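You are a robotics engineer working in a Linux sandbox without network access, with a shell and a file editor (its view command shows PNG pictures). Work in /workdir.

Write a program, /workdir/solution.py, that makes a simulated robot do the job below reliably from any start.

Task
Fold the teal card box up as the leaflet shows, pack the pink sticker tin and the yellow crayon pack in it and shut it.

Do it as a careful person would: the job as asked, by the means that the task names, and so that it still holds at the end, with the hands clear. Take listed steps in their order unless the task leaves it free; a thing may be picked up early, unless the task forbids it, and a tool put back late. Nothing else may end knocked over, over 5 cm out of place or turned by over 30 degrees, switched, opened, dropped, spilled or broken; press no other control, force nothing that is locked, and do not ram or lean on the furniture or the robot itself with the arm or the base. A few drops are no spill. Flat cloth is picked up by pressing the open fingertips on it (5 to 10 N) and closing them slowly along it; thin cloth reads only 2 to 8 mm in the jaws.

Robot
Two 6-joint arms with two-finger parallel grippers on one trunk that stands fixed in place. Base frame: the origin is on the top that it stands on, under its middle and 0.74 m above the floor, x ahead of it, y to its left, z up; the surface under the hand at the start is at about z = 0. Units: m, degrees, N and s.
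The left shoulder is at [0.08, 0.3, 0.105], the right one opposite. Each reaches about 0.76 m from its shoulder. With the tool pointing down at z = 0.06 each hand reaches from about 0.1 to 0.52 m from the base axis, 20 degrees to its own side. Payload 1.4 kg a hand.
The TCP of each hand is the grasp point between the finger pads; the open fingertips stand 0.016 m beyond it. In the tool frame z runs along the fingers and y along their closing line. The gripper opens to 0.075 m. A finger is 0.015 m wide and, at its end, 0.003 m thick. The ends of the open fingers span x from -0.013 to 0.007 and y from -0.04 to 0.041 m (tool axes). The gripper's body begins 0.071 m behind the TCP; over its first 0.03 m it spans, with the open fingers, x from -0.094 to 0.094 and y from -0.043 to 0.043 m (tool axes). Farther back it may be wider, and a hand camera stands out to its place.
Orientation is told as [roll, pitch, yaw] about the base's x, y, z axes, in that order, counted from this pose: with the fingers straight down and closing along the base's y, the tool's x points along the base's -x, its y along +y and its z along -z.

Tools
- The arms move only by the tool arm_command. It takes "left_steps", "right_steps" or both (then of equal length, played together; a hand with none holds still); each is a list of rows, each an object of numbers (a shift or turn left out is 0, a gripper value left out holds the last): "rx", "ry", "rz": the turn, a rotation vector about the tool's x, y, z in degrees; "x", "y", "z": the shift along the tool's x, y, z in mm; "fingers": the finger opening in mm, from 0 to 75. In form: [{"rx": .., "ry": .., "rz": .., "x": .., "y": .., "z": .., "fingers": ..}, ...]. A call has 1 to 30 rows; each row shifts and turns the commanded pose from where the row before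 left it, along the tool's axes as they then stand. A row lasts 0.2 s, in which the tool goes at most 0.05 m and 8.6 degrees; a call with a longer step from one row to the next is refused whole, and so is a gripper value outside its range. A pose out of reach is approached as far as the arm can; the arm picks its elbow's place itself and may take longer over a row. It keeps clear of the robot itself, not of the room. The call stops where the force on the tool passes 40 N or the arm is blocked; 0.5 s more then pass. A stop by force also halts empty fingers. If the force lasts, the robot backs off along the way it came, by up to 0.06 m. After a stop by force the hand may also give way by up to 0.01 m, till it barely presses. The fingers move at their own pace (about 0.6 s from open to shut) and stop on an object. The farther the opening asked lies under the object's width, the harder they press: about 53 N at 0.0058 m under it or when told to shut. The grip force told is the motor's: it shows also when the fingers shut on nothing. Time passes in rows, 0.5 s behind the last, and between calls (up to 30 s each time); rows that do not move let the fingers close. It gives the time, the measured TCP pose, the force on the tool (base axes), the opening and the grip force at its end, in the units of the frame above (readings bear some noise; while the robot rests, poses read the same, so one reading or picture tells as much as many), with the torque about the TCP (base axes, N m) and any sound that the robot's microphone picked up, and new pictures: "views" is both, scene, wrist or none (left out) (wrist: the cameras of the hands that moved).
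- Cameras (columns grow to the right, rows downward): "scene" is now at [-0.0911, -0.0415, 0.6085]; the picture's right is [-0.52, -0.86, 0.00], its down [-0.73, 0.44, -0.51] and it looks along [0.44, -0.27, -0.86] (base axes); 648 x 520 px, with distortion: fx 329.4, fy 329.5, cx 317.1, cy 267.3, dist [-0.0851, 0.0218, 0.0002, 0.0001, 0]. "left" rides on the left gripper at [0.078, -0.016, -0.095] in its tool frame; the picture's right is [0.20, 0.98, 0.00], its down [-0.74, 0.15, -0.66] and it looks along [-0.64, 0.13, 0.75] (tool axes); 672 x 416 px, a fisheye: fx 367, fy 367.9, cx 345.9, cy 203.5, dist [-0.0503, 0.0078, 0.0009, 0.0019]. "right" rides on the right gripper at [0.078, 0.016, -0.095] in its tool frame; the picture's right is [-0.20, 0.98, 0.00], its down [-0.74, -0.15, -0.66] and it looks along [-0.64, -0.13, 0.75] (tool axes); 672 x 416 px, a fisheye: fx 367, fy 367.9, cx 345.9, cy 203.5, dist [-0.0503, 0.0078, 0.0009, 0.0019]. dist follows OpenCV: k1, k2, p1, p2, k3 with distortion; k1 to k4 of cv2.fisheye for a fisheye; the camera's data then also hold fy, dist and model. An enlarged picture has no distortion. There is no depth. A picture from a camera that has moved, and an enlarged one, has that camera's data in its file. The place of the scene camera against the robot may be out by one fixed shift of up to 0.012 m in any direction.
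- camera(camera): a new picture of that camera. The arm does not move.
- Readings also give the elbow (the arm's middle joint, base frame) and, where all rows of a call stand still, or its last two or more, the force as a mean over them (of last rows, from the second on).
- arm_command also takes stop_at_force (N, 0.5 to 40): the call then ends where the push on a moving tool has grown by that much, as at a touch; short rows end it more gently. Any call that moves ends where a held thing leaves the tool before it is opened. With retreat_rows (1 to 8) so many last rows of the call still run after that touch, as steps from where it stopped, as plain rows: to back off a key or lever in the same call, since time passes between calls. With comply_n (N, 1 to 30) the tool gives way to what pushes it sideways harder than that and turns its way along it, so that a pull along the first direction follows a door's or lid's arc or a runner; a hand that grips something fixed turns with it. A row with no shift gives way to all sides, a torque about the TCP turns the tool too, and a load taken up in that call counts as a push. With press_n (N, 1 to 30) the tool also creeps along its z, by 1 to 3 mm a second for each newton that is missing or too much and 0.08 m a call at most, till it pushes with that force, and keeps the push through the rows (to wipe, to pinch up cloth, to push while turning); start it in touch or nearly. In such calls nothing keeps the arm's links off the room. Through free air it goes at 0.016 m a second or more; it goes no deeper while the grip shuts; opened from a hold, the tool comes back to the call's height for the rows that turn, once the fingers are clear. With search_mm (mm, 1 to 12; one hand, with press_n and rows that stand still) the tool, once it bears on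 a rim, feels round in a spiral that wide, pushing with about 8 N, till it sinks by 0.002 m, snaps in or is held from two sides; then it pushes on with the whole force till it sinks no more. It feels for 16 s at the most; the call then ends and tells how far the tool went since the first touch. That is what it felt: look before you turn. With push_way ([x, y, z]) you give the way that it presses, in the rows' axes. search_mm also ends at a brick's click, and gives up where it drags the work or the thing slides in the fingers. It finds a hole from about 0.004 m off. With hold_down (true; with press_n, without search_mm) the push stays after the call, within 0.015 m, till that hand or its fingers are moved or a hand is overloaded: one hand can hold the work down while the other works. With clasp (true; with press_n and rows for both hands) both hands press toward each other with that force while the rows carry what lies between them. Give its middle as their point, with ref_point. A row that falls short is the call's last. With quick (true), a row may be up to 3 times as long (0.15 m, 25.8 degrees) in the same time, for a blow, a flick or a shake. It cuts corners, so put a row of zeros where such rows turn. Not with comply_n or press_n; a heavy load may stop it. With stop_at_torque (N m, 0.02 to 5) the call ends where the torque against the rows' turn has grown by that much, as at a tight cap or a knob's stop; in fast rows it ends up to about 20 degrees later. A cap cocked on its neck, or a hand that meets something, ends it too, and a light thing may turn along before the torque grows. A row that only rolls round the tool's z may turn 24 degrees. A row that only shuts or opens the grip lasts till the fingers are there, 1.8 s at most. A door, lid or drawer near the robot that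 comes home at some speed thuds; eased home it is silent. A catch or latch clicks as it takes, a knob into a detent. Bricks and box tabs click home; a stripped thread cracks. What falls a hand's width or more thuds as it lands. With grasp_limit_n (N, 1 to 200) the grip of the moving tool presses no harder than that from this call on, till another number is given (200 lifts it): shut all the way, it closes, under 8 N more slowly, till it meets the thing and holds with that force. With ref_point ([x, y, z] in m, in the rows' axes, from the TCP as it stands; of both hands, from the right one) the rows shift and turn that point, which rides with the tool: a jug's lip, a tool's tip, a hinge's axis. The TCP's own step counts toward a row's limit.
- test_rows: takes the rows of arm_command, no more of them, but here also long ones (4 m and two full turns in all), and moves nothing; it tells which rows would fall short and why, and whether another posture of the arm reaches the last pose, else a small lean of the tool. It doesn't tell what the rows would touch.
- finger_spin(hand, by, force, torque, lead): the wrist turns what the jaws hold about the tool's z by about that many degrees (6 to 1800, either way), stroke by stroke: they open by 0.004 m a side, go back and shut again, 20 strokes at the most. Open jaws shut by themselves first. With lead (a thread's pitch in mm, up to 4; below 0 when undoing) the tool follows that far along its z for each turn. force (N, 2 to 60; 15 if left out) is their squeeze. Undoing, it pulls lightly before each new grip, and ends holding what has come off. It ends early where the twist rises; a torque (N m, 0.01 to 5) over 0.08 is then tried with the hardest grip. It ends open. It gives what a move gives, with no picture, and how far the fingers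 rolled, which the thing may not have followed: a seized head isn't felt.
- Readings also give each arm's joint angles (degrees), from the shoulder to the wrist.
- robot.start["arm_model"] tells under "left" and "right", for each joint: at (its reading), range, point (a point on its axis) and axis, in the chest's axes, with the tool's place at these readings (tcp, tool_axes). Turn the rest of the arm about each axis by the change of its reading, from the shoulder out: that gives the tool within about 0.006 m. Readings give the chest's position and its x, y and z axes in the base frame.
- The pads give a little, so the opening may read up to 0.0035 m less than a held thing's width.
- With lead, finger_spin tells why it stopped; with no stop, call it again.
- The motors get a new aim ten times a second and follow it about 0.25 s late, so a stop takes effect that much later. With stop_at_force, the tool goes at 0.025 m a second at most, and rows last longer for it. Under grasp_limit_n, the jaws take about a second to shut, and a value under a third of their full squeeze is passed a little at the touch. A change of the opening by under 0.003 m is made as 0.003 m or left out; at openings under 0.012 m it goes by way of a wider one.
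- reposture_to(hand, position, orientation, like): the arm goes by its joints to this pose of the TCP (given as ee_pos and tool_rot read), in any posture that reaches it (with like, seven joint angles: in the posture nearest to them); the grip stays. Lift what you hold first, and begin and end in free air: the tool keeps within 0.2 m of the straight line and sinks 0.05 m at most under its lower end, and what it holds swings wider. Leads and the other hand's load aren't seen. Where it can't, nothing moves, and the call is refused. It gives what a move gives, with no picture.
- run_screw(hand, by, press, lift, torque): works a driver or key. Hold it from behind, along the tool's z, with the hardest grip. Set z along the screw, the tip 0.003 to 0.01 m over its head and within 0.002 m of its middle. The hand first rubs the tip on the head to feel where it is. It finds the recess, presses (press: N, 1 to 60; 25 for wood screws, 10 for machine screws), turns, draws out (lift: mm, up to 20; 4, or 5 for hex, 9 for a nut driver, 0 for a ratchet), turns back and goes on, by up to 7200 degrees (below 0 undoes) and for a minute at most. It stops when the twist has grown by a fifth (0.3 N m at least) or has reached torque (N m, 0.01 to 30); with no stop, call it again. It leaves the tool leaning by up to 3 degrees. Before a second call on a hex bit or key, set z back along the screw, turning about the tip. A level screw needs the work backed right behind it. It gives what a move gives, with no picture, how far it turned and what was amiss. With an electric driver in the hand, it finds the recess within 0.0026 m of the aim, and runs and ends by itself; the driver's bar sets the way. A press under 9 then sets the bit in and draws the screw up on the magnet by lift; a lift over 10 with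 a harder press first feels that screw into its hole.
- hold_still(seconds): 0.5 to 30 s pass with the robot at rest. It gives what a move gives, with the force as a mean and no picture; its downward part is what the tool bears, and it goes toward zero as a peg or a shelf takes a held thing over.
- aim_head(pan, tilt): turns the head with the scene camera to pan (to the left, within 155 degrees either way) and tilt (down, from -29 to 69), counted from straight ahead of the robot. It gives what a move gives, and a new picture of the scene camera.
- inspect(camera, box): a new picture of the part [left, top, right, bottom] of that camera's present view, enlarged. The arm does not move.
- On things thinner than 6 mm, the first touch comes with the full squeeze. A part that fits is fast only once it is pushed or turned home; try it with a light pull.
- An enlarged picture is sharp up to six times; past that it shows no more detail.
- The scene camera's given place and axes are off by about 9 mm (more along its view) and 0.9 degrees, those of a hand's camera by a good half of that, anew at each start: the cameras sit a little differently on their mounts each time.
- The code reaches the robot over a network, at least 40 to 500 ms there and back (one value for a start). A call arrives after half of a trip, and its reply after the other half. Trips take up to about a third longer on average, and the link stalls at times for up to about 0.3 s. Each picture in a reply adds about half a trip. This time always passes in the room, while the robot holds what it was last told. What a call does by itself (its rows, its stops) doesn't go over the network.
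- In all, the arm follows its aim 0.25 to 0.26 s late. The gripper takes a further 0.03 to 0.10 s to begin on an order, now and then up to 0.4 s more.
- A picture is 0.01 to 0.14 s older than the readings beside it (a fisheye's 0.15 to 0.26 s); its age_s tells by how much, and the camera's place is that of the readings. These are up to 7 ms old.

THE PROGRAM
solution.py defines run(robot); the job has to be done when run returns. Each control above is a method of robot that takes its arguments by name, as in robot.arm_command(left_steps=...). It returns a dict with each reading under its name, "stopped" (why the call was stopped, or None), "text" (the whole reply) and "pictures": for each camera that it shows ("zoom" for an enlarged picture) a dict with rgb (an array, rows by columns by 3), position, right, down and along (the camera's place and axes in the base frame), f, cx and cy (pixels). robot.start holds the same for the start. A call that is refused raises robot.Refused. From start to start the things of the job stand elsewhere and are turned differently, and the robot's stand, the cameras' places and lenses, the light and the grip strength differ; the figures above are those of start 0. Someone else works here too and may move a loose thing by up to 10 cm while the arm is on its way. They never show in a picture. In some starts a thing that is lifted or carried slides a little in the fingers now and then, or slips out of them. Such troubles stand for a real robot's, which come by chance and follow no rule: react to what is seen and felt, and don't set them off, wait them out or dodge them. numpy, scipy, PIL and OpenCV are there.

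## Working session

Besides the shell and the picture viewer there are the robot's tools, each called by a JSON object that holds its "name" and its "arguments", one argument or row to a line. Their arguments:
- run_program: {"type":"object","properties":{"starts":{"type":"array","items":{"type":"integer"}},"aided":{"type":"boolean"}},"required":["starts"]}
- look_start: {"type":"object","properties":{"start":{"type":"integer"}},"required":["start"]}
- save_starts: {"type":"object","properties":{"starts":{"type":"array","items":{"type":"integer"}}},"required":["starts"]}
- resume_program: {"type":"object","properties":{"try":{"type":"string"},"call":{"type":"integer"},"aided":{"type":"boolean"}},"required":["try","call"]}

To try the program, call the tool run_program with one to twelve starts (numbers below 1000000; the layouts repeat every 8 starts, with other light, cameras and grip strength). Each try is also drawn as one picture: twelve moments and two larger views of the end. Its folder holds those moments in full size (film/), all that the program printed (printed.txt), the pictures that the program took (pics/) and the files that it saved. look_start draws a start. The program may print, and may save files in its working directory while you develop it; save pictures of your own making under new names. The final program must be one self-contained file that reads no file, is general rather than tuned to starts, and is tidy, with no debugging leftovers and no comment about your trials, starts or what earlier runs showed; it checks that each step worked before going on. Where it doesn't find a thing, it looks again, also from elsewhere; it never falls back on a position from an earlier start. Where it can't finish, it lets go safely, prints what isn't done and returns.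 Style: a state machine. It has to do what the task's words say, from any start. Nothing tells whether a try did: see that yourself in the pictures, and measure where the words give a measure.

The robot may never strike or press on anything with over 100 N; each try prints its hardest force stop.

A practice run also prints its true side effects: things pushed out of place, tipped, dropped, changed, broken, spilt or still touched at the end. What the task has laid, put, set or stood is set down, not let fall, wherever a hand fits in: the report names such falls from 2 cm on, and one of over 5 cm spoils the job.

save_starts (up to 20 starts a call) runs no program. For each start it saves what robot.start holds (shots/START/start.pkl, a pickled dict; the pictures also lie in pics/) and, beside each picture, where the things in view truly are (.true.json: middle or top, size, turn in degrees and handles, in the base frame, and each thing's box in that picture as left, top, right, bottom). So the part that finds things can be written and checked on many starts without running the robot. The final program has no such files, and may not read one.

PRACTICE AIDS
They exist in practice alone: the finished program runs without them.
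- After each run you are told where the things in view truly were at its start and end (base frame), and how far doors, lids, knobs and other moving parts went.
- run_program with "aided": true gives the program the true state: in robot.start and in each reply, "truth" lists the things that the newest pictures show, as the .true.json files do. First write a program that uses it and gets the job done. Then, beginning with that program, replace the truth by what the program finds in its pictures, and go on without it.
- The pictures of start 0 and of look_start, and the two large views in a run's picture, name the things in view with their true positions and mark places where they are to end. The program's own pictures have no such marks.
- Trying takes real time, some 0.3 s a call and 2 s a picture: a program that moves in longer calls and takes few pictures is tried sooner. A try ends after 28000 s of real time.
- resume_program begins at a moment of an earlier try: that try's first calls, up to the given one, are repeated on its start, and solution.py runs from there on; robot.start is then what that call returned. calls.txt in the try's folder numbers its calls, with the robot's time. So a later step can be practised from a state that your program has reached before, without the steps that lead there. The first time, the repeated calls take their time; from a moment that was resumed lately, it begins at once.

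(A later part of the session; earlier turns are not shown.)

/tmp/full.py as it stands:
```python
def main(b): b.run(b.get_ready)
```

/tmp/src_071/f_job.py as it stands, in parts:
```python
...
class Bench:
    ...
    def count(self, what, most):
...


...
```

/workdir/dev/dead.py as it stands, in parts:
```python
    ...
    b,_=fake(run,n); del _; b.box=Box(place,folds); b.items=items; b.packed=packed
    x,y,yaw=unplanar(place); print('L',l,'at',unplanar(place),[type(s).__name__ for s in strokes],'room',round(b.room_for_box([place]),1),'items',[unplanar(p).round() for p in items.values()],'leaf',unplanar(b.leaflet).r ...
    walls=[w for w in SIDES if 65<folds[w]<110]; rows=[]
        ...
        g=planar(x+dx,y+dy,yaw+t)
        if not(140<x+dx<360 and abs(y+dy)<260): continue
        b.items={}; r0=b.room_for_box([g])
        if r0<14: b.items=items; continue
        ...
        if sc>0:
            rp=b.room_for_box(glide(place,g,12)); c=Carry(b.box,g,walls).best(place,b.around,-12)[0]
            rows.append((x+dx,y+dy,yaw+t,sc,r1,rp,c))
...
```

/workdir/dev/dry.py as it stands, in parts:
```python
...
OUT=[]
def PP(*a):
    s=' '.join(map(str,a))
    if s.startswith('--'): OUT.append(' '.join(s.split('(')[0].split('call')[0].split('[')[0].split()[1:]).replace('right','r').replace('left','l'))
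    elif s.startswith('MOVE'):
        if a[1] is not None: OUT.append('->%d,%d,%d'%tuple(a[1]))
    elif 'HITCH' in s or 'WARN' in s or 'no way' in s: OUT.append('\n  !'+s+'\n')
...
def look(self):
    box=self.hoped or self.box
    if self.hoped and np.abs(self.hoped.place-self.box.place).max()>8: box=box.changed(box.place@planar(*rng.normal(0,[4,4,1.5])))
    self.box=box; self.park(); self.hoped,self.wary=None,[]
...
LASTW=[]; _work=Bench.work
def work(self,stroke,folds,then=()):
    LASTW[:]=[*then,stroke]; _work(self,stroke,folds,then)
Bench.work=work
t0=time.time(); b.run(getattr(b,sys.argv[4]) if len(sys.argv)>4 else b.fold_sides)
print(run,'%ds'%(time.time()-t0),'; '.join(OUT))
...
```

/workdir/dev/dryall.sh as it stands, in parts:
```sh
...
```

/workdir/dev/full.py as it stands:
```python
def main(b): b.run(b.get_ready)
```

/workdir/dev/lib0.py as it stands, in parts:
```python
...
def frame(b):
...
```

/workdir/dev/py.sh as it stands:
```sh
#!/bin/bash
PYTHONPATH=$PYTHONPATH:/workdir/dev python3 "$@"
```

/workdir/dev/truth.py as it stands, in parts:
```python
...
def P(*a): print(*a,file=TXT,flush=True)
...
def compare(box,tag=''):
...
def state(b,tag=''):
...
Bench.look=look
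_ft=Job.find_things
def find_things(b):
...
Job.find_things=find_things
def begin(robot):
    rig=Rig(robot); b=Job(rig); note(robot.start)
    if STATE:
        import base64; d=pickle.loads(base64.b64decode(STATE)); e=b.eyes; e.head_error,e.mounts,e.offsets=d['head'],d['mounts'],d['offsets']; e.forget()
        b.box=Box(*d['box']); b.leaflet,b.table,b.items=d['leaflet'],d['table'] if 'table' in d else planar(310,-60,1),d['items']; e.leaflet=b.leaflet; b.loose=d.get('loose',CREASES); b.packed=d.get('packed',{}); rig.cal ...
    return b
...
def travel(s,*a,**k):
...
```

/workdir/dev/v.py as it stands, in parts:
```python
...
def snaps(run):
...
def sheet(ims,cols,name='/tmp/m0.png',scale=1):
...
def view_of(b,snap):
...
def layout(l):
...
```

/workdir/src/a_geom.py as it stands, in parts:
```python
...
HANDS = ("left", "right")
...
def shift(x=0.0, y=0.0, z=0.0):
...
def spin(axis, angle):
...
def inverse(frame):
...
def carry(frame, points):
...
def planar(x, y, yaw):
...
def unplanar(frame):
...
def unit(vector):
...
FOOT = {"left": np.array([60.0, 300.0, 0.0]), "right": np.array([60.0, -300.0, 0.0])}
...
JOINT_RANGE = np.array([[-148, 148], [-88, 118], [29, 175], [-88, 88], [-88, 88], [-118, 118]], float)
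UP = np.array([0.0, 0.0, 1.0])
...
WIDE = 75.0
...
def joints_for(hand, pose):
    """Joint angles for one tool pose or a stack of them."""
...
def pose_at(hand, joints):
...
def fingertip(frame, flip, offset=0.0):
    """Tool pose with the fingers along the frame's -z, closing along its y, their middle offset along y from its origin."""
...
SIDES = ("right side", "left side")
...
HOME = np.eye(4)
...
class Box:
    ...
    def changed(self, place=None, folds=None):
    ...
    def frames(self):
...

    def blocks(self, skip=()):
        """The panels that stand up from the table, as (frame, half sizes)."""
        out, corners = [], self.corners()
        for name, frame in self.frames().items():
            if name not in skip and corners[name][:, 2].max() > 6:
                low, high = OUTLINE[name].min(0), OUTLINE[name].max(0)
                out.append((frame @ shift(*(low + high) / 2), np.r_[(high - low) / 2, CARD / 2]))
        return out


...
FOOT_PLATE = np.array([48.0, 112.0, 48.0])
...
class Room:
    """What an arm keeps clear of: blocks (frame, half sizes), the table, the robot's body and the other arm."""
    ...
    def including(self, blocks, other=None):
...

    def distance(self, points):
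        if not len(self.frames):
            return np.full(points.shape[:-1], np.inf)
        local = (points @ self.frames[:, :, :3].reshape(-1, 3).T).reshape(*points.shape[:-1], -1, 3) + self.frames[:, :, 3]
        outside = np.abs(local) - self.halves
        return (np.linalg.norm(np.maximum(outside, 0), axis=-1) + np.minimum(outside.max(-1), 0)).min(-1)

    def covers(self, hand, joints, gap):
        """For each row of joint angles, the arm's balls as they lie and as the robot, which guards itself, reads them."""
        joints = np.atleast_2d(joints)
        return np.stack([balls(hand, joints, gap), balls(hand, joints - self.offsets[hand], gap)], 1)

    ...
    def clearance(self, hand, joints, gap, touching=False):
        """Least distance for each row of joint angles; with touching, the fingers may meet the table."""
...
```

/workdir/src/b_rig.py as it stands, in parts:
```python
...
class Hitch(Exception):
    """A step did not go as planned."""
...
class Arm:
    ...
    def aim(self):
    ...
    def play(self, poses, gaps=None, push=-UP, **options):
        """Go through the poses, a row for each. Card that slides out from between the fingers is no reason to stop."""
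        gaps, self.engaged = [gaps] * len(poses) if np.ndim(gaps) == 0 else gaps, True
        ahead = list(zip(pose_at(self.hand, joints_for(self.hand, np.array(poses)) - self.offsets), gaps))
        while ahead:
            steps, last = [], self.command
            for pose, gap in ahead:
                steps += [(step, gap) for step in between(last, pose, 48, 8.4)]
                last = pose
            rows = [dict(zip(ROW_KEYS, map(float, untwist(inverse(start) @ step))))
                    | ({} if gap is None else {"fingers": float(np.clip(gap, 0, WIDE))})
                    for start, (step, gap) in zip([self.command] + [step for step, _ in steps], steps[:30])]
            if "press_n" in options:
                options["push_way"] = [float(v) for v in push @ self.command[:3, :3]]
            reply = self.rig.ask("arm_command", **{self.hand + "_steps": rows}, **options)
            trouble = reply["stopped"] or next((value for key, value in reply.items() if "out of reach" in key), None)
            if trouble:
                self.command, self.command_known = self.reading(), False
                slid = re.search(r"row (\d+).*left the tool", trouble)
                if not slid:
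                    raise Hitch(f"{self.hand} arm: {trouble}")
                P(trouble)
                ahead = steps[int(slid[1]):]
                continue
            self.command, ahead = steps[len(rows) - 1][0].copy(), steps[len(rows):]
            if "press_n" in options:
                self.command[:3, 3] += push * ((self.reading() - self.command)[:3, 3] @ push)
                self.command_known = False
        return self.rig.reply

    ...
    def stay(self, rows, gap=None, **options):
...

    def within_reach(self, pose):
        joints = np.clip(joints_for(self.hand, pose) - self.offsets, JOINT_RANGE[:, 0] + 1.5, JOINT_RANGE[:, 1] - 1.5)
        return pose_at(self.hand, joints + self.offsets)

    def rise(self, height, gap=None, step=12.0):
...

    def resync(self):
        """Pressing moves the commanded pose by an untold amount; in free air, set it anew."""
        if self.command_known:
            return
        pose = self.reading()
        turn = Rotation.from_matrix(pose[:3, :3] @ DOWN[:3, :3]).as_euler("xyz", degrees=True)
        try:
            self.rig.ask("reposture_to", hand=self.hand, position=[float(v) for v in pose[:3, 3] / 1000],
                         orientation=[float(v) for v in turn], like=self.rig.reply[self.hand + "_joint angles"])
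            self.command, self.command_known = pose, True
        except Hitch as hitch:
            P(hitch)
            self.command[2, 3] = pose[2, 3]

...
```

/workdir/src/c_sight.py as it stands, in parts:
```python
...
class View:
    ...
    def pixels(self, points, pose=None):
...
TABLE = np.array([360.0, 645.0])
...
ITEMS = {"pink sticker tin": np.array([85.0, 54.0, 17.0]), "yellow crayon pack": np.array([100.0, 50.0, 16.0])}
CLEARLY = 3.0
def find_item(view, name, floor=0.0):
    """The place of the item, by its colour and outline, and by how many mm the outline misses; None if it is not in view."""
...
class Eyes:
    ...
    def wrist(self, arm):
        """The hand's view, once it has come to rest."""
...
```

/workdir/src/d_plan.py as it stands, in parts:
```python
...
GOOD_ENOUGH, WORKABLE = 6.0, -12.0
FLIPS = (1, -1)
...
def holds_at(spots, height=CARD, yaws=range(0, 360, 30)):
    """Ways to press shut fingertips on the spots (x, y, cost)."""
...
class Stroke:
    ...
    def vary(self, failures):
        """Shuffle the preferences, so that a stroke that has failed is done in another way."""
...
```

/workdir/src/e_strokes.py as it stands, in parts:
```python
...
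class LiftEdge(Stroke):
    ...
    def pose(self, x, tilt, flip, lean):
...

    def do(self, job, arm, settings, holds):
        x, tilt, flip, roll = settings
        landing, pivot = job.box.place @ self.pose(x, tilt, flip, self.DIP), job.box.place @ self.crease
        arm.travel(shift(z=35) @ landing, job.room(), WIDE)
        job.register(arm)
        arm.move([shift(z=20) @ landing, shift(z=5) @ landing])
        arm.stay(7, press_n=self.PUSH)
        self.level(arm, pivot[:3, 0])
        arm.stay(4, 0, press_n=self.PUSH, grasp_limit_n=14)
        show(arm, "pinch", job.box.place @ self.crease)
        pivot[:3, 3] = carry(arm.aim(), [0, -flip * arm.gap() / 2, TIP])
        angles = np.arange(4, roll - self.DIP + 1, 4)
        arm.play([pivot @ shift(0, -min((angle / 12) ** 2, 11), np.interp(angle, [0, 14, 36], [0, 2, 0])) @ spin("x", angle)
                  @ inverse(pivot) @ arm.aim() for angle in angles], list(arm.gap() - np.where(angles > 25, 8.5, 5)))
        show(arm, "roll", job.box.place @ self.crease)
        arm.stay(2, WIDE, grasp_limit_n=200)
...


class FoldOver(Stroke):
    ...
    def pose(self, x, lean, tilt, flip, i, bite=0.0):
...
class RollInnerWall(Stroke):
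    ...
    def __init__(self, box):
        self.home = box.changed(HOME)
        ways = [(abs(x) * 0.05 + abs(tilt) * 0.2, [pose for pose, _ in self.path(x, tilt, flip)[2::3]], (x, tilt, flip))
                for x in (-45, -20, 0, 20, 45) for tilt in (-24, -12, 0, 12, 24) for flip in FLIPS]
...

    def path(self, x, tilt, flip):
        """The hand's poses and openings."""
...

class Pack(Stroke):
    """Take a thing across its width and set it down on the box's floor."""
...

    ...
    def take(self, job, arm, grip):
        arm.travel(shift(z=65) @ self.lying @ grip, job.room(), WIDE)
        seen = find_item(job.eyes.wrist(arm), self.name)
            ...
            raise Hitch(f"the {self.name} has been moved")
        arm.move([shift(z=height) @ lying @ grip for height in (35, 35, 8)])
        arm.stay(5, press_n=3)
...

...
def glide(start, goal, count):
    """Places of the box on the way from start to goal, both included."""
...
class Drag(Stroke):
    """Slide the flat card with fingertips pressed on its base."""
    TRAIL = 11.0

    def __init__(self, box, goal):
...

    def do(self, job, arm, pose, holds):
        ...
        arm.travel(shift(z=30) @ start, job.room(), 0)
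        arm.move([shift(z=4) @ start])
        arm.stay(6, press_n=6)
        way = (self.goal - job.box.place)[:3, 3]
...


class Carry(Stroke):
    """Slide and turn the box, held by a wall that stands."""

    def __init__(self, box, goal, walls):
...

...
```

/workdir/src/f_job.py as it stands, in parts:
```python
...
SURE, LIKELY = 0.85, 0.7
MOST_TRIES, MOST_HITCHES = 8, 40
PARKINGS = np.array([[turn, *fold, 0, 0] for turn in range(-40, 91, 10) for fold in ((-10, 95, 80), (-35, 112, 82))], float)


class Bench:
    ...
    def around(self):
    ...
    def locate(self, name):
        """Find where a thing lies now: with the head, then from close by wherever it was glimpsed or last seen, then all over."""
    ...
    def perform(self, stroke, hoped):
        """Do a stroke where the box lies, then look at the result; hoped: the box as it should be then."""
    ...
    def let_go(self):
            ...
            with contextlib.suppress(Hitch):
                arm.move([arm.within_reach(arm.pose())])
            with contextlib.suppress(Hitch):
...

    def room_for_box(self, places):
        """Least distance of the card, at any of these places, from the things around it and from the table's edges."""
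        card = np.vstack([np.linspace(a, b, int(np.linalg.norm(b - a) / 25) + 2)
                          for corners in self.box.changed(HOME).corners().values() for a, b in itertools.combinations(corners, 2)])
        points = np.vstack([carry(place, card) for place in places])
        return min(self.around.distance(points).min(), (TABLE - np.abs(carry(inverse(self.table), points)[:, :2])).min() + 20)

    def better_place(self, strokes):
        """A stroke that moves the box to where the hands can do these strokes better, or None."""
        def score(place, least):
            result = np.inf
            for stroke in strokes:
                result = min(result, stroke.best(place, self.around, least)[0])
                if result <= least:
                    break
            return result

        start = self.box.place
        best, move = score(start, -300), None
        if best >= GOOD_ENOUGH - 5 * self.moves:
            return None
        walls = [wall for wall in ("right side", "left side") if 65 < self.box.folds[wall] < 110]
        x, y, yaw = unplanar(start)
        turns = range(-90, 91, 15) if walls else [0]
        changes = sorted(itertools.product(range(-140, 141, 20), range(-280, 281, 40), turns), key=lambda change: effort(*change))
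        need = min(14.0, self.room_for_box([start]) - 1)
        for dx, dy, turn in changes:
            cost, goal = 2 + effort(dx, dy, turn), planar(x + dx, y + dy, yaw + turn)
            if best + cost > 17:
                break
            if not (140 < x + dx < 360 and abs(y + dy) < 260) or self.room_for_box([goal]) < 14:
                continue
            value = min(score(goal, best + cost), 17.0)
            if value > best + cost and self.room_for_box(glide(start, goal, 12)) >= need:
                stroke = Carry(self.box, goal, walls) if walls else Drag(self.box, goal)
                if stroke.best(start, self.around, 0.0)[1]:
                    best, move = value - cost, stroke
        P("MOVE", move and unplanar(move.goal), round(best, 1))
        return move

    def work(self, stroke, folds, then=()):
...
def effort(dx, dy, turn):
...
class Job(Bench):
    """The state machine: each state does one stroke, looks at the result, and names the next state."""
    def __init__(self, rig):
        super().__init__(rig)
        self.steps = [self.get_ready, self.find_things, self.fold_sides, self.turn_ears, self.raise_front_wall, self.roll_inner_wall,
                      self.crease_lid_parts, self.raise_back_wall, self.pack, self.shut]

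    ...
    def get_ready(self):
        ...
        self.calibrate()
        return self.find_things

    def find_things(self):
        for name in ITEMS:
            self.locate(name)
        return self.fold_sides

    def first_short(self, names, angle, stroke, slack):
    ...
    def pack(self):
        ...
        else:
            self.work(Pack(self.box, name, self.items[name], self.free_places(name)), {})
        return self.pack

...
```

View /tmp/m0.png

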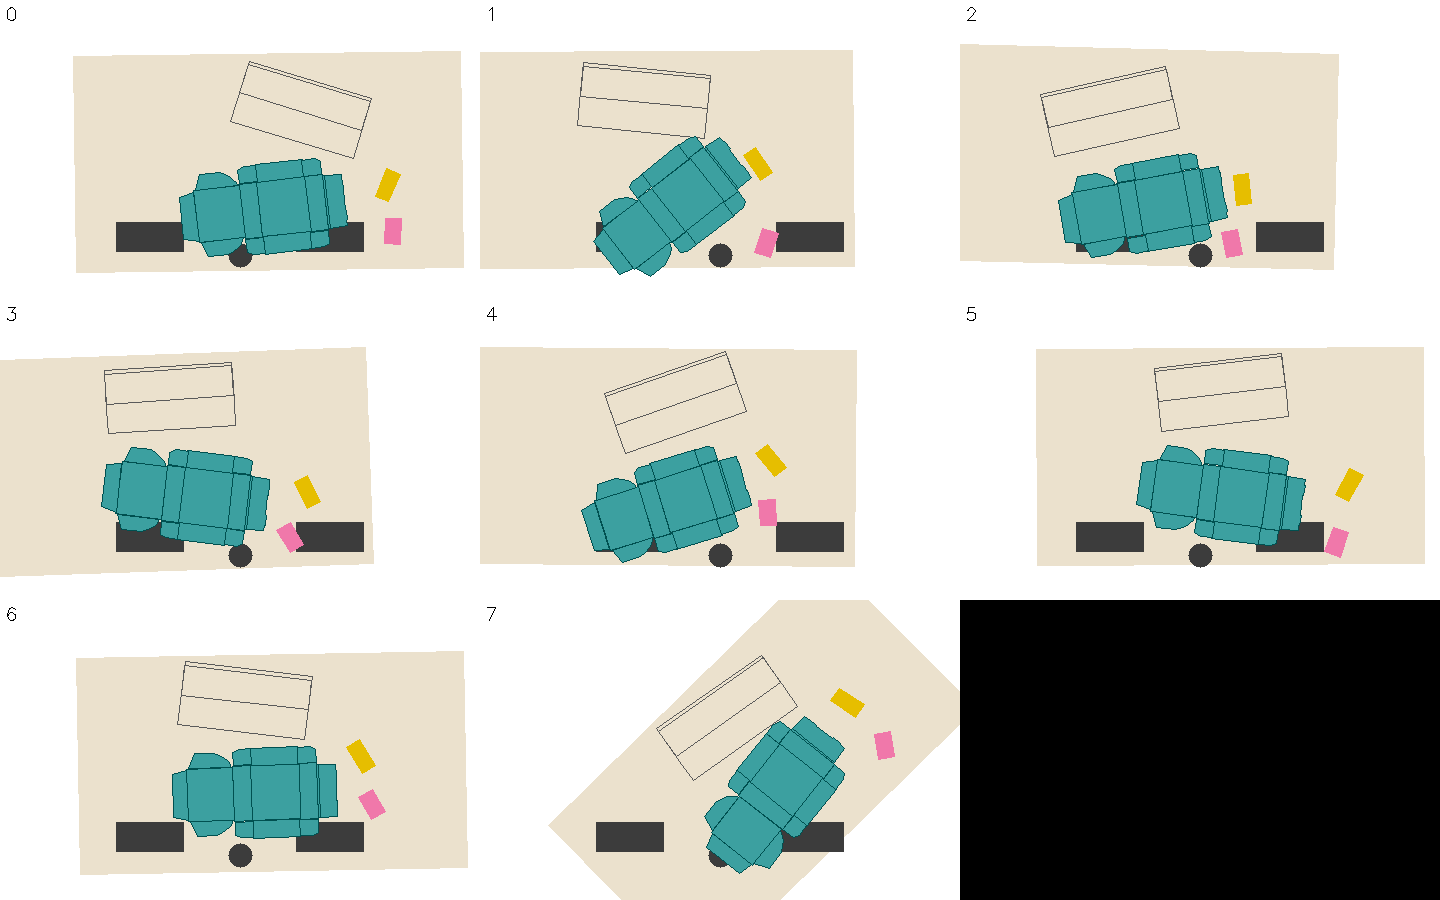

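```bash
cd /workdir; cat > /tmp/t.py <<'EOF'
from v import *
ims=[]
for l in (1,2,3,5):
    b=layout(l); S=snaps('060_start%d'%l); s=[x for x in S if x[0]=='scene'][5]; v=view_of(b,s)
    im=s[1]['rgb'].copy(); c=v.pixels(b.items['pink sticker tin'][:3,3])
    for z,col in ((0,(255,0,0)),):
        cv2.polylines(im,[v.pixels(FOOT['right']+FOOT_PLATE*[[-1,-1,0],[1,-1,0],[1,1,0],[-1,1,0]]).astype(np.int32)],True,col)
    x0=int(np.clip(c[0]-100,0,448)); y0=int(np.clip(c[1]-80,0,360)); ims.append(cv2.resize(im[y0:y0+160,x0:x0+200],None,fx=2.5,fy=2.5,interpolation=cv2.INTER_CUBIC))
sheet(ims,2)
EOF
dev/py.sh /tmp/t.py; grep -l "robot's body" runs/*/out.txt | tr '\n' ' '
```

```text
runs/018_start6/out.txt runs/019_start6/out.txt runs/020_start6/out.txt runs/063_start0/out.txt 
```

View /tmp/m0.png

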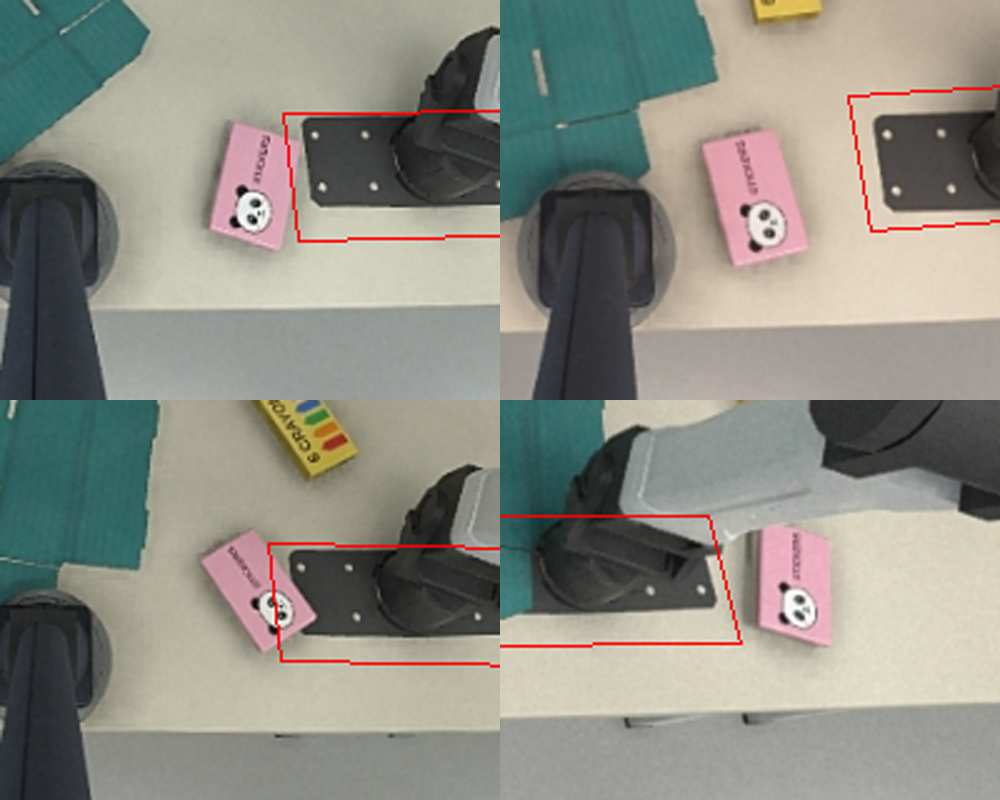

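```bash
cd /workdir; grep -h "robot's body" runs/01[89]_start6/out.txt runs/020_start6/out.txt runs/063_start0/out.txt | cut -c1-420 | head -8; grep -B3 -m1 "robot's body" runs/063_start0/out.txt | cut -c1-330; grep -n -i "foot\|plate" dev/kin*.py dev/lib*.py | head
```

```text
right hand would fall short: row 18, 19, 20, 21, 22 (row 18: the arm would meet the robot's body; short by 0.007 m and 5.0 degrees; no clear posture reaches the last pose from here)
STOP right [('right hand out of reach, approached as far as the arm can', "row 15 (row 15: the arm would meet the robot's body; short by 0.005 m and 1.0 degrees)")] None
STOP right [('right hand out of reach, approached as far as the arm can', "row 2 (row 2: the arm would meet the robot's body; short by 0.006 m and 0.0 degrees)")] None
STOP right [('right hand out of reach, approached as far as the arm can', "row 17 (row 17: the arm would meet the robot's body; short by 0.004 m and 1.0 degrees)")] None
STOP right [('right hand out of reach, approached as far as the arm can', "row 1 (row 1: the arm would meet the robot's body; short by 0.009 m and 1.0 degrees)")] None
STOP right [('right hand out of reach, approached as far as the arm can', "row 1 (row 1: the arm would meet the robot's body; short by 0.0 m and 0.0 degrees)")] None
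STOP left [('left hand out of reach, approached as far as the arm can', "row 1 (row 1: the arm would meet the robot's body; short by 0.0 m and 0.0 degrees)")] None
HITCH right arm: row 1 (row 1: the arm would meet the robot's body; short by 0.0 m and 0.0 degrees)
-- Drag  20.0 left  call 78
   look 313 0.96 at [ 159. -173.    6.] err [5.1 0.7 1. ]  |  | STATE 87
-- LiftEdge lid flap 20.0 right (0, 0, -1) call 87
HITCH right arm: row 1 (row 1: the arm would meet the robot's body; short by 0.0 m and 0.0 degrees)
```

```bash
cd /workdir; cat > dev/ed.py <<'EOF'
def sub(path, old, new, count=1):
    s=open(path).read()
    assert s.count(old)>=1, (path, old[:70])
    open(path,'w').write(s.replace(old,new,count))
def cut(path, start, end, new):
    s=open(path).read(); a=s.index(start); b=s.index(end,a) if end else len(s)
    open(path,'w').write(s[:a]+new+s[b:])
g,r,c,d,e,f=['/workdir/src/'+n+'.py' for n in 'a_geom b_rig c_sight d_plan e_strokes f_job'.split()]
EOF
PYTHONPATH=dev python3 - <<'EOF'
from ed import *
cut(g,'''    def distance(self, points):''','''    def covers(self''','''    def distances(self, points):
        """From each point to each block."""
        local = (points @ self.frames[:, :, :3].reshape(-1, 3).T).reshape(*points.shape[:-1], len(self.frames), 3) + self.frames[:, :, 3]
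        outside = np.abs(local) - self.halves
        return np.linalg.norm(np.maximum(outside, 0), axis=-1) + np.minimum(outside.max(-1), 0)

    def distance(self, points):
        return self.distances(points).min(-1, initial=np.inf)

''')
sub(r,'''        ahead = list(zip(pose_at(self.hand, joints_for(self.hand, np.array(poses)) - self.offsets), gaps))
''','''        joints = np.clip(joints_for(self.hand, np.array(poses)) - self.offsets, *(JOINT_RANGE + [1.2, -1.2]).T)
        ahead = list(zip(pose_at(self.hand, joints), gaps))
''')
cut(r,'    def within_reach','    def resync','''    def rise(self, height, step=12.0):
        self.move([shift(z=height) @ self.aim()], step=step)

    def back_off(self, distance):
        """Draw the fingers out along themselves."""
        self.move([self.aim() @ shift(z=-distance)], step=15)

''')
sub(f,"arm.move([arm.within_reach(arm.pose())])","arm.move([arm.pose()])")
sub(e,"self.path(x, tilt, flip)[2::3]]","self.path(x, tilt, flip)[::-1][::3] + self.path(x, tilt, flip)[:1]]") if False else None
sub(e,'''        ways = [(abs(x) * 0.05 + abs(tilt) * 0.2, [pose for pose, _ in self.path(x, tilt, flip)[2::3]], (x, tilt, flip))''',
'''        ways = [(abs(x) * 0.05 + abs(tilt) * 0.2, [self.path(x, tilt, flip)[i][0] for i in (0, 2, 5, 8, 11)], (x, tilt, flip))''')

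cut(e,'class Pack(Stroke):','    def do(self, job, arm, settings, holds):\n        grip, end','''def grips_across():
    """Ways to take a flat thing across its width, in its own frame."""
    return [(abs(tilt) * 0.15, fingertip(shift(z=0.16 * abs(tilt)) @ spin("y", tilt), flip))
            for tilt in (0, -12, 12, -24, 24, -36, 36) for flip in FLIPS]


def hover(job, arm, name, pose, gap):
    """Go to a pose over a thing, given in its frame, and make sure that it is still there; gives its place."""
    known = job.items[name]
    arm.travel(known @ pose, job.room(), gap)
    seen = find_item(job.eyes.wrist(arm), name)
    P("   item", seen and (unplanar(seen[0]), seen[1]), unplanar(known), TRUTH[name]["centre"], TRUTH[name]["yaw"])
    if seen is None or seen[1] > CLEARLY:
        raise Hitch(f"the {name} is not under the hand")
    lying = job.items[name] = max((seen[0], seen[0] @ spin("z", 180)), key=lambda place: place[:2, 0] @ known[:2, 0])
    if np.linalg.norm((lying - known)[:2, 3]) > 25 or abs(unplanar(inverse(known) @ lying)[2]) > 15:
        raise Hitch(f"the {name} has been moved")
    return lying


def drag(arm, start, way, force):
    """Press the shut fingertips on something that lies flat, and slide it; the hand trails its command."""
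    arm.move([shift(z=4) @ start])
    arm.stay(6, press_n=force)
    arm.move([shift(*(way + 11 * unit(way))) @ arm.aim()], step=8, press_n=force)
    arm.move([shift(*(25 * UP - 11 * unit(way))) @ arm.aim()], step=8)


class Slide(Stroke):
    """Slide a thing over the table."""

    def __init__(self, box, name, lying, way):
        self.name, self.way = name, way
        stations = np.array([shift(*way * part + 14 * UP) @ lying for part in (0, 0.25, 0.5, 1)])
        super().__init__(box, [(cost, stations @ pose, pose) for cost, pose in holds_at([(0, 0, 0), (0, 12, 3), (0, -12, 3)], ITEMS[name][2])],
                         0.0, ())

    def key_poses(self, place):
        return self.poses

    def do(self, job, arm, pose, holds):
        lying = hover(job, arm, self.name, shift(z=55) @ pose, WIDE)
        arm.move([shift(z=height) @ lying @ pose for height in (55, 50, 45, 40)], 0)
        drag(arm, lying @ pose, self.way, 4)
        job.items[self.name] = shift(*self.way) @ lying


class Pack(Stroke):
    """Take a thing across its width and set it down on the box's floor."""
    GRIP = 25

    def __init__(self, box, name, lying, goals):
        self.name, self.lying = name, lying
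        super().__init__(box, [(cost + extra, [shift(z=height) @ end @ grip for height in (75, 3)], (grip, end))
                               for cost, grip in grips_across() for extra, goal in goals for end in (goal, goal @ spin("z", 180))],
                         64.0, SIDES)

    def key_poses(self, place):
        taken = np.array([[shift(z=height) @ self.lying @ grip for height in (65, 20)] for grip, _ in self.settings])
        return np.concatenate([taken, place @ self.poses], 1)

''')
cut(e,'''        arm.travel(shift(z=65) @ self.lying @ grip''','''        arm.move([shift(z=height) @ lying @ grip for height in (35, 35, 8)])''','''        lying = hover(job, arm, self.name, shift(z=65) @ grip, WIDE)
''')
sub(e,'''    """Slide the flat card with fingertips pressed on its base."""
    TRAIL = 11.0
''','''    """Slide the flat card with fingertips pressed on its base."""
''')
cut(e,'''        arm.move([shift(z=4) @ start])
        arm.stay(6, press_n=6)''','''

class Carry''','''        drag(arm, start, (self.goal - job.box.place)[:3, 3], 6)
''')

cut(f,'    def room_for_box','    def work(self','''    def room_for_box(self, places):
        """Least distances of the card, at any of these places, from each thing around it and from the table's edges."""
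        card = np.vstack([np.linspace(a, b, int(np.linalg.norm(b - a) / 25) + 2)
                          for corners in self.box.changed(HOME).corners().values() for a, b in itertools.combinations(corners, 2)])
        points = np.vstack([carry(place, card) for place in places])
        return np.r_[self.around.distances(points).min(0), self.on_table(points).min() + 40]

    def on_table(self, points):
        """How far within the table's edges the points lie."""
        return (TABLE - np.abs(carry(inverse(self.table), points)[..., :2])).min(-1)

    def better_place(self, strokes):
        """A stroke that moves the box to where the hands can do these strokes better, or None."""
        def score(place, least):
            result = np.inf
            for stroke in strokes:
                result = min(result, stroke.best(place, self.around, least)[0])
                if result <= least:
                    break
            return result

        start = self.box.place
        best, move = score(start, WORKABLE), None
        if best >= GOOD_ENOUGH - 5 * self.moves:
            return None
        walls = [wall for wall in SIDES if 65 < self.box.folds[wall] < 110]
        x, y, yaw = unplanar(start)
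        turns = range(-90, 91, 10) if walls else [0]
        changes = sorted(itertools.product(range(-160, 161, 20), range(-300, 301, 30), turns), key=lambda change: effort(*change))
        need = np.minimum(BOX_ROOM, self.room_for_box([start]) - 1)
        for dx, dy, turn in changes:
            cost, goal = 2 + effort(dx, dy, turn), planar(x + dx, y + dy, yaw + turn)
            if best + cost > 17:
                break
            if not (140 < x + dx < 440 and abs(y + dy) < 380) or self.room_for_box([goal]).min() < BOX_ROOM:
                continue
            value = min(score(goal, best + cost), 17.0)
            if value > best + cost and (self.room_for_box(glide(start, goal, 12)) >= need).all():
                stroke = Carry(self.box, goal, walls) if walls else Drag(self.box, goal)
                if stroke.best(start, self.around, 0.0)[1]:
                    best, move = value - cost, stroke
        P("MOVE", move and unplanar(move.goal), round(best, 1))
        return move or (self.better_place(strokes[-1:]) if len(strokes) > 1 else None)

    def better_spot(self, name, aside):
        """A stroke that slides a thing to where a hand can take it, and that far aside from the middle; or None."""
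        def drawback(way):
            poses = np.array([shift(*way + 20 * UP) @ lying @ grip for _, grip in grips_across()[:6]])
            clear = max(room.clearance(hand, joints_for(hand, poses), WIDE, True).max() for hand in HANDS)
            return 0.05 * max(aside - abs(lying[1, 3] + way[1]), 0) + min(2 * max(22 - clear, 0), 30) + 0.005 * np.linalg.norm(way)

        lying, room = self.items[name], self.room()
        room = Room([block for block in room.blocks if np.abs(block[0] - lying)[:2, 3].max() > 1], self.rig.offsets)
        obstacles = room.including(self.box.blocks(flat_too=True))
        outline = carry(lying, ITEMS[name] * [(u, v, 0) for u in np.linspace(-0.5, 0.5, 5) for v in (-0.5, 0, 0.5)])
        need, now = np.minimum(obstacles.distances(outline).min(0) - 2, 12), drawback(np.zeros(3))
        ways = [np.array([dx, dy, 0.0]) for dx in range(-240, 301, 30) for dy in range(-300, 301, 30)] if now > 2 else []
        ways = [way for way in ways if self.on_table(outline + way).min() > 25 and obstacles.distance(outline + way).min() > 30
                and (obstacles.distances(outline + np.linspace(0 * way, way, 16)[:, None]).min((0, 1)) >= need).all()]
        for cost, index in sorted((drawback(way), index) for index, way in enumerate(ways))[:60]:
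            stroke = Slide(self.box, name, lying, ways[index])
            if cost < now - 1.5 and stroke.best(self.box.place, self.around, 0.0)[1]:
                P("SLIDE", name, unplanar(lying), ways[index], round(now, 1), round(cost, 1))
                return stroke
        return None

    def rearrange(self, name, aside):
        """Slide a thing to a better spot, if it needs one; tells whether it did."""
        stroke = self.better_spot(name, aside) if self.tries[Slide, name] < MOST_TRIES else None
        if stroke:
            stroke.vary(self.tries[Slide, name] // 2)
            self.tries[Slide, name] += 1
            self.perform(stroke, self.box)
        return bool(stroke)

''')
sub(f,"MOST_TRIES, MOST_HITCHES = 8, 40\n","MOST_TRIES, MOST_HITCHES = 8, 40\nBOX_ROOM = 18.0\n")
sub(g,'''    def blocks(self, skip=()):''','''    def blocks(self, skip=(), flat_too=False):''')
sub(g,'''if name not in skip and corners[name][:, 2].max() > 6:''','''if name not in skip and (flat_too or corners[name][:, 2].max() > 6):''')
sub(f,'''    def find_things(self):
        for name in ITEMS:
            self.locate(name)
        return self.fold_sides
''','''    def make_room(self):
        for name in ITEMS:
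            self.locate(name)
        return self.make_room if any(self.rearrange(name, 360) for name in reversed(ITEMS)) else self.fold_sides
''')
sub(f,"self.get_ready, self.find_things,","self.get_ready, self.make_room,")
sub(f,"return self.find_things","return self.make_room")
sub(f,'''        else:
            self.work(Pack(''','''        elif not self.rearrange(name, 0):
            self.work(Pack(''')
t='/workdir/dev/truth.py'
cut(t,'_ft=Job.find_things','def begin','''_gr=Job.get_ready
def get_ready(b):
    r=_gr(b); P(*b.eyes.debug); t=TRUTH.get('card box leaflet'); P('leaflet',unplanar(b.leaflet),t and (t['centre'],t['yaw']),'table',unplanar(b.table))
    compare(b.box,'ready'); state(b); return r
Job.get_ready=get_ready
''')
y='/workdir/dev/dry.py'
sub(y,"else b.fold_sides","else b.make_room")
sub(y,"    elif s.startswith('MOVE'):","    elif s.startswith('SLIDE'): OUT.append('=>%d,%d'%tuple(a[2][:2]+a[3][:2]))\n    elif s.startswith('MOVE'):")
sub(y,"if self.hoped and np.abs","if self.hoped and np.abs")
sub('/workdir/dev/dead.py',"round(b.room_for_box([place]),1)","b.room_for_box([place]).round()")
s=open('/workdir/dev/dead.py').read().replace("b.room_for_box([g])","b.room_for_box([g]).min()").replace("glide(place,g,12))","glide(place,g,12)).min()").replace("140<x+dx<360 and abs(y+dy)<260","140<x+dx<440 and abs(y+dy)<380"); open('/workdir/dev/dead.py','w').write(s)
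EOF
dev/m.sh dev/full.py && time dev/dryall.sh 0
```

```text
Still running in the background as job /tmp/bash_jobs.1000/4c3b45f0bfaf (pid 10601).
```

```bash
cat /tmp/bash_jobs.1000/4c3b45f0bfaf/std{out,err}
```

```text
L0 51s LE r 20 r;FO r 13 r;->300,4,-23;C 18 r;LE l 20 r;FO l 15 l;->300,33,-22;C 20 l;TE r back 20 l;!left leaf -16 travel:488;TE l back 19 l;LE inner 19 l;TE r front 9 r;TE l front 17 r;FO inner 15 r;RIW 7 r;->280,1,17;C 20 l;LE r w 20 l;FO r w 16 l;->304,-23,-13;C 20 l;LE l w 15 l;FO l w 14 l;LE lid flap 18 l;FO lid flap 17 l;LiftLid 13 l;PushLid 8 l;Pack tin 7 r;Pack pack 9 r;TuckFlap 10 l;PressLid 20 l

L1 232s =>303,-367;Slide pack 14 r;=>220,-245;Slide tin 7 l;=>460,-305;Slide tin 14 r;=>460,-365;Slide tin 14 r;LE r 20 l;FO r 15 l;LE l 18 l;FO l 6 r;TE r back 6 l;->240,377,-11;C 20 l;! no way left 14 10 25;TE l back 11 l;->220,346,18;C 20 l;! no way left 14 27 12;LE inner 19 l;TE r front 16 l;->221,194,19;C 20 l;TE l front 17 r;FO inner 7 r;RIW 11 r;->285,-10,18;C 18 l;LE r w 19 l;FO r w 16 l;->401,-133,58;C 16 r;LE l w 20 l;FO l w 17 r;LE lid flap 14 r;FO lid flap 12 l;->397,-82,66;C 20 r;LiftLid 11 r;!left leaf -12 travel:488;->398,-115,56;C 20 r;PushLid 10 l;! no way left 14 12 27;Pack tin 7 r;Pack pack 9 r;->395,-142,25;C 20 r;TuckFlap 10 l;PressLid 20 r

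L2 242s =>249,-381;Slide pack 14 r;!right arms -54 travel:488;!right arms -62 move:447;!right arms -65 move:447;!right arms -60 stay:450;!right arms -52 move:447;=>277,-287;Slide tin 13 r;=>279,-381;Slide pack 14 r;LE r 20 l;FO r 12 l;->253,32,50;C 20 l;LE l 20 l;FO l 18 r;TE r back 13 l;TE l back 12 r;LE inner 19 r;TE r front 8 l;TE l front 17 r;->193,93,1;C 20 l;FO inner 15 r;->214,180,11;C 20 l;RIW 10 r;->278,-84,30;C 18 l;LE r w 19 l;FO r w 17 l;->415,-119,60;C 20 r;LE l w 20 l;FO l w 17 r;LE lid flap 9 r;FO lid flap 13 l;->371,-97,48;C 20 r;LiftLid 12 r;!left leaf -5 travel:488;!left leaf -27 travel:488;PushLid 9 l;! no way left 14 23 9;! no way left 14 -9 23;Pack tin 7 r;Pack pack 9 r;->371,-101,28;C 20 r;TuckFlap 9 l;PressLid 20 r

L3 296s =>270,-345;Slide pack 14 r;=>89,-228;Slide tin 12 l;!left arms -17 move:447;!left arms -15 move:447;LE r 20 l;FO r 13 l;->249,-7,43;C 20 l;LE l 20 l;FO l 18 r;TE r back 19 l;TE l back 9 r;LE inner 19 r;TE r front 12 l;TE l front 17 r;->210,142,4;C 20 l;FO inner 15 r;->231,170,4;C 20 l;RIW 9 r;->276,84,23;C 20 l;LE r w 17 l;FO r w 16 l;->392,-159,33;C 20 r;LE l w 20 l;FO l w 14 r;LE lid flap 18 r;FO lid flap 17 l;->345,-105,51;C 20 r;LiftLid 11 r;PushLid 9 l;!left joint -122 j4 travel:488;!left joint -119 j4 travel:488;! no way left 14 12 36. ;->225,10,111;C 20 r;=>239,-198;Slide tin 9 l;!left arms -46 travel:488;!left arms -26 move:447;!left arms -26 move:447;!left arms -26 stay:450;!left arms -22 move:447;Pack tin 5 r;Pack pack 9 r;->220,10,-158;C 20 l;TuckFlap 10 r;PressLid 20 l

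L4 217s =>315,-350;Slide pack 14 r;=>441,-279;Slide tin 14 r;=>471,-369;Slide tin 14 r;LE r 20 l;FO r 14 l;->245,-6,47;C 20 l;LE l 20 l;FO l 18 r;TE r back 19 l;TE l back 7 r;LE inner 19 r;TE r front 13 l;TE l front 17 r;->226,203,-1;C 20 l;FO inner 17 r;->226,201,9;C 20 l;RIW 11 r;->306,-68,39;C 18 l;LE r w 19 l;FO r w 15 l;->388,-182,47;C 20 r;LE l w 20 l;FO l w 17 r;LE lid flap 16 r;FO lid flap 17 l;->346,-128,48;C 20 r;LiftLid 7 r;!left leaf -10 travel:488;PushLid 8 l;! no way left 14 -0 24;Pack tin 7 r;Pack pack 9 r;->321,-135,36;C 20 r;TuckFlap 9 l;PressLid 20 r

L5 96s =>72,-516;Slide tin 14 r;LE r 20 r;FO r 16 r;->232,42,32;C 16 r;LE l 18 l;FO l 14 r;TE r back 19 l;->253,11,13;C 20 l;TE l back 17 l;LE inner 15 r;TE r front 16 r;TE l front 17 r;FO inner 7 r;->274,99,-6;C 20 l;RIW 11 r;->279,43,22;C 20 l;LE r w 13 l;FO r w 17 l;->216,-21,-27;C 20 l;LE l w 15 l;FO l w 14 l;LE lid flap 18 l;FO lid flap 17 l;LiftLid 14 l;PushLid 9 l;Pack tin 7 r;Pack pack 9 r;TuckFlap 11 l;PressLid 20 l

L6 59s LE r 20 r;FO r 9 r;->268,61,-8;C 18 r;LE l 16 l;FO l 7 r;TE r back 8 l;TE l back 11 r;LE inner 19 l;TE r front 9 r;TE l front 17 r;FO inner 13 r;RIW 6 r;->229,30,12;C 20 l;LE r w 15 l;FO r w 17 l;->210,-1,-26;C 20 l;LE l w 15 l;FO l w 13 l;LE lid flap 18 l;FO lid flap 17 l;LiftLid 14 l;PushLid 9 l;Pack tin 7 r;Pack pack 9 r;TuckFlap 10 l;PressLid 20 l

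L7 32s LE r 19 r;FO r 7 l;->270,-281,51;C 20 r;LE l 14 r;FO l 12 r;->251,-221,52;C 20 r;! no way right 14 17 10;! no way right 10 17 10;TE r back 17 l;TE l back -12 None None;!HITCH turn_ears no hand can reach


real	10m23.716s
user	20m25.520s
sys	0m1.313s
```

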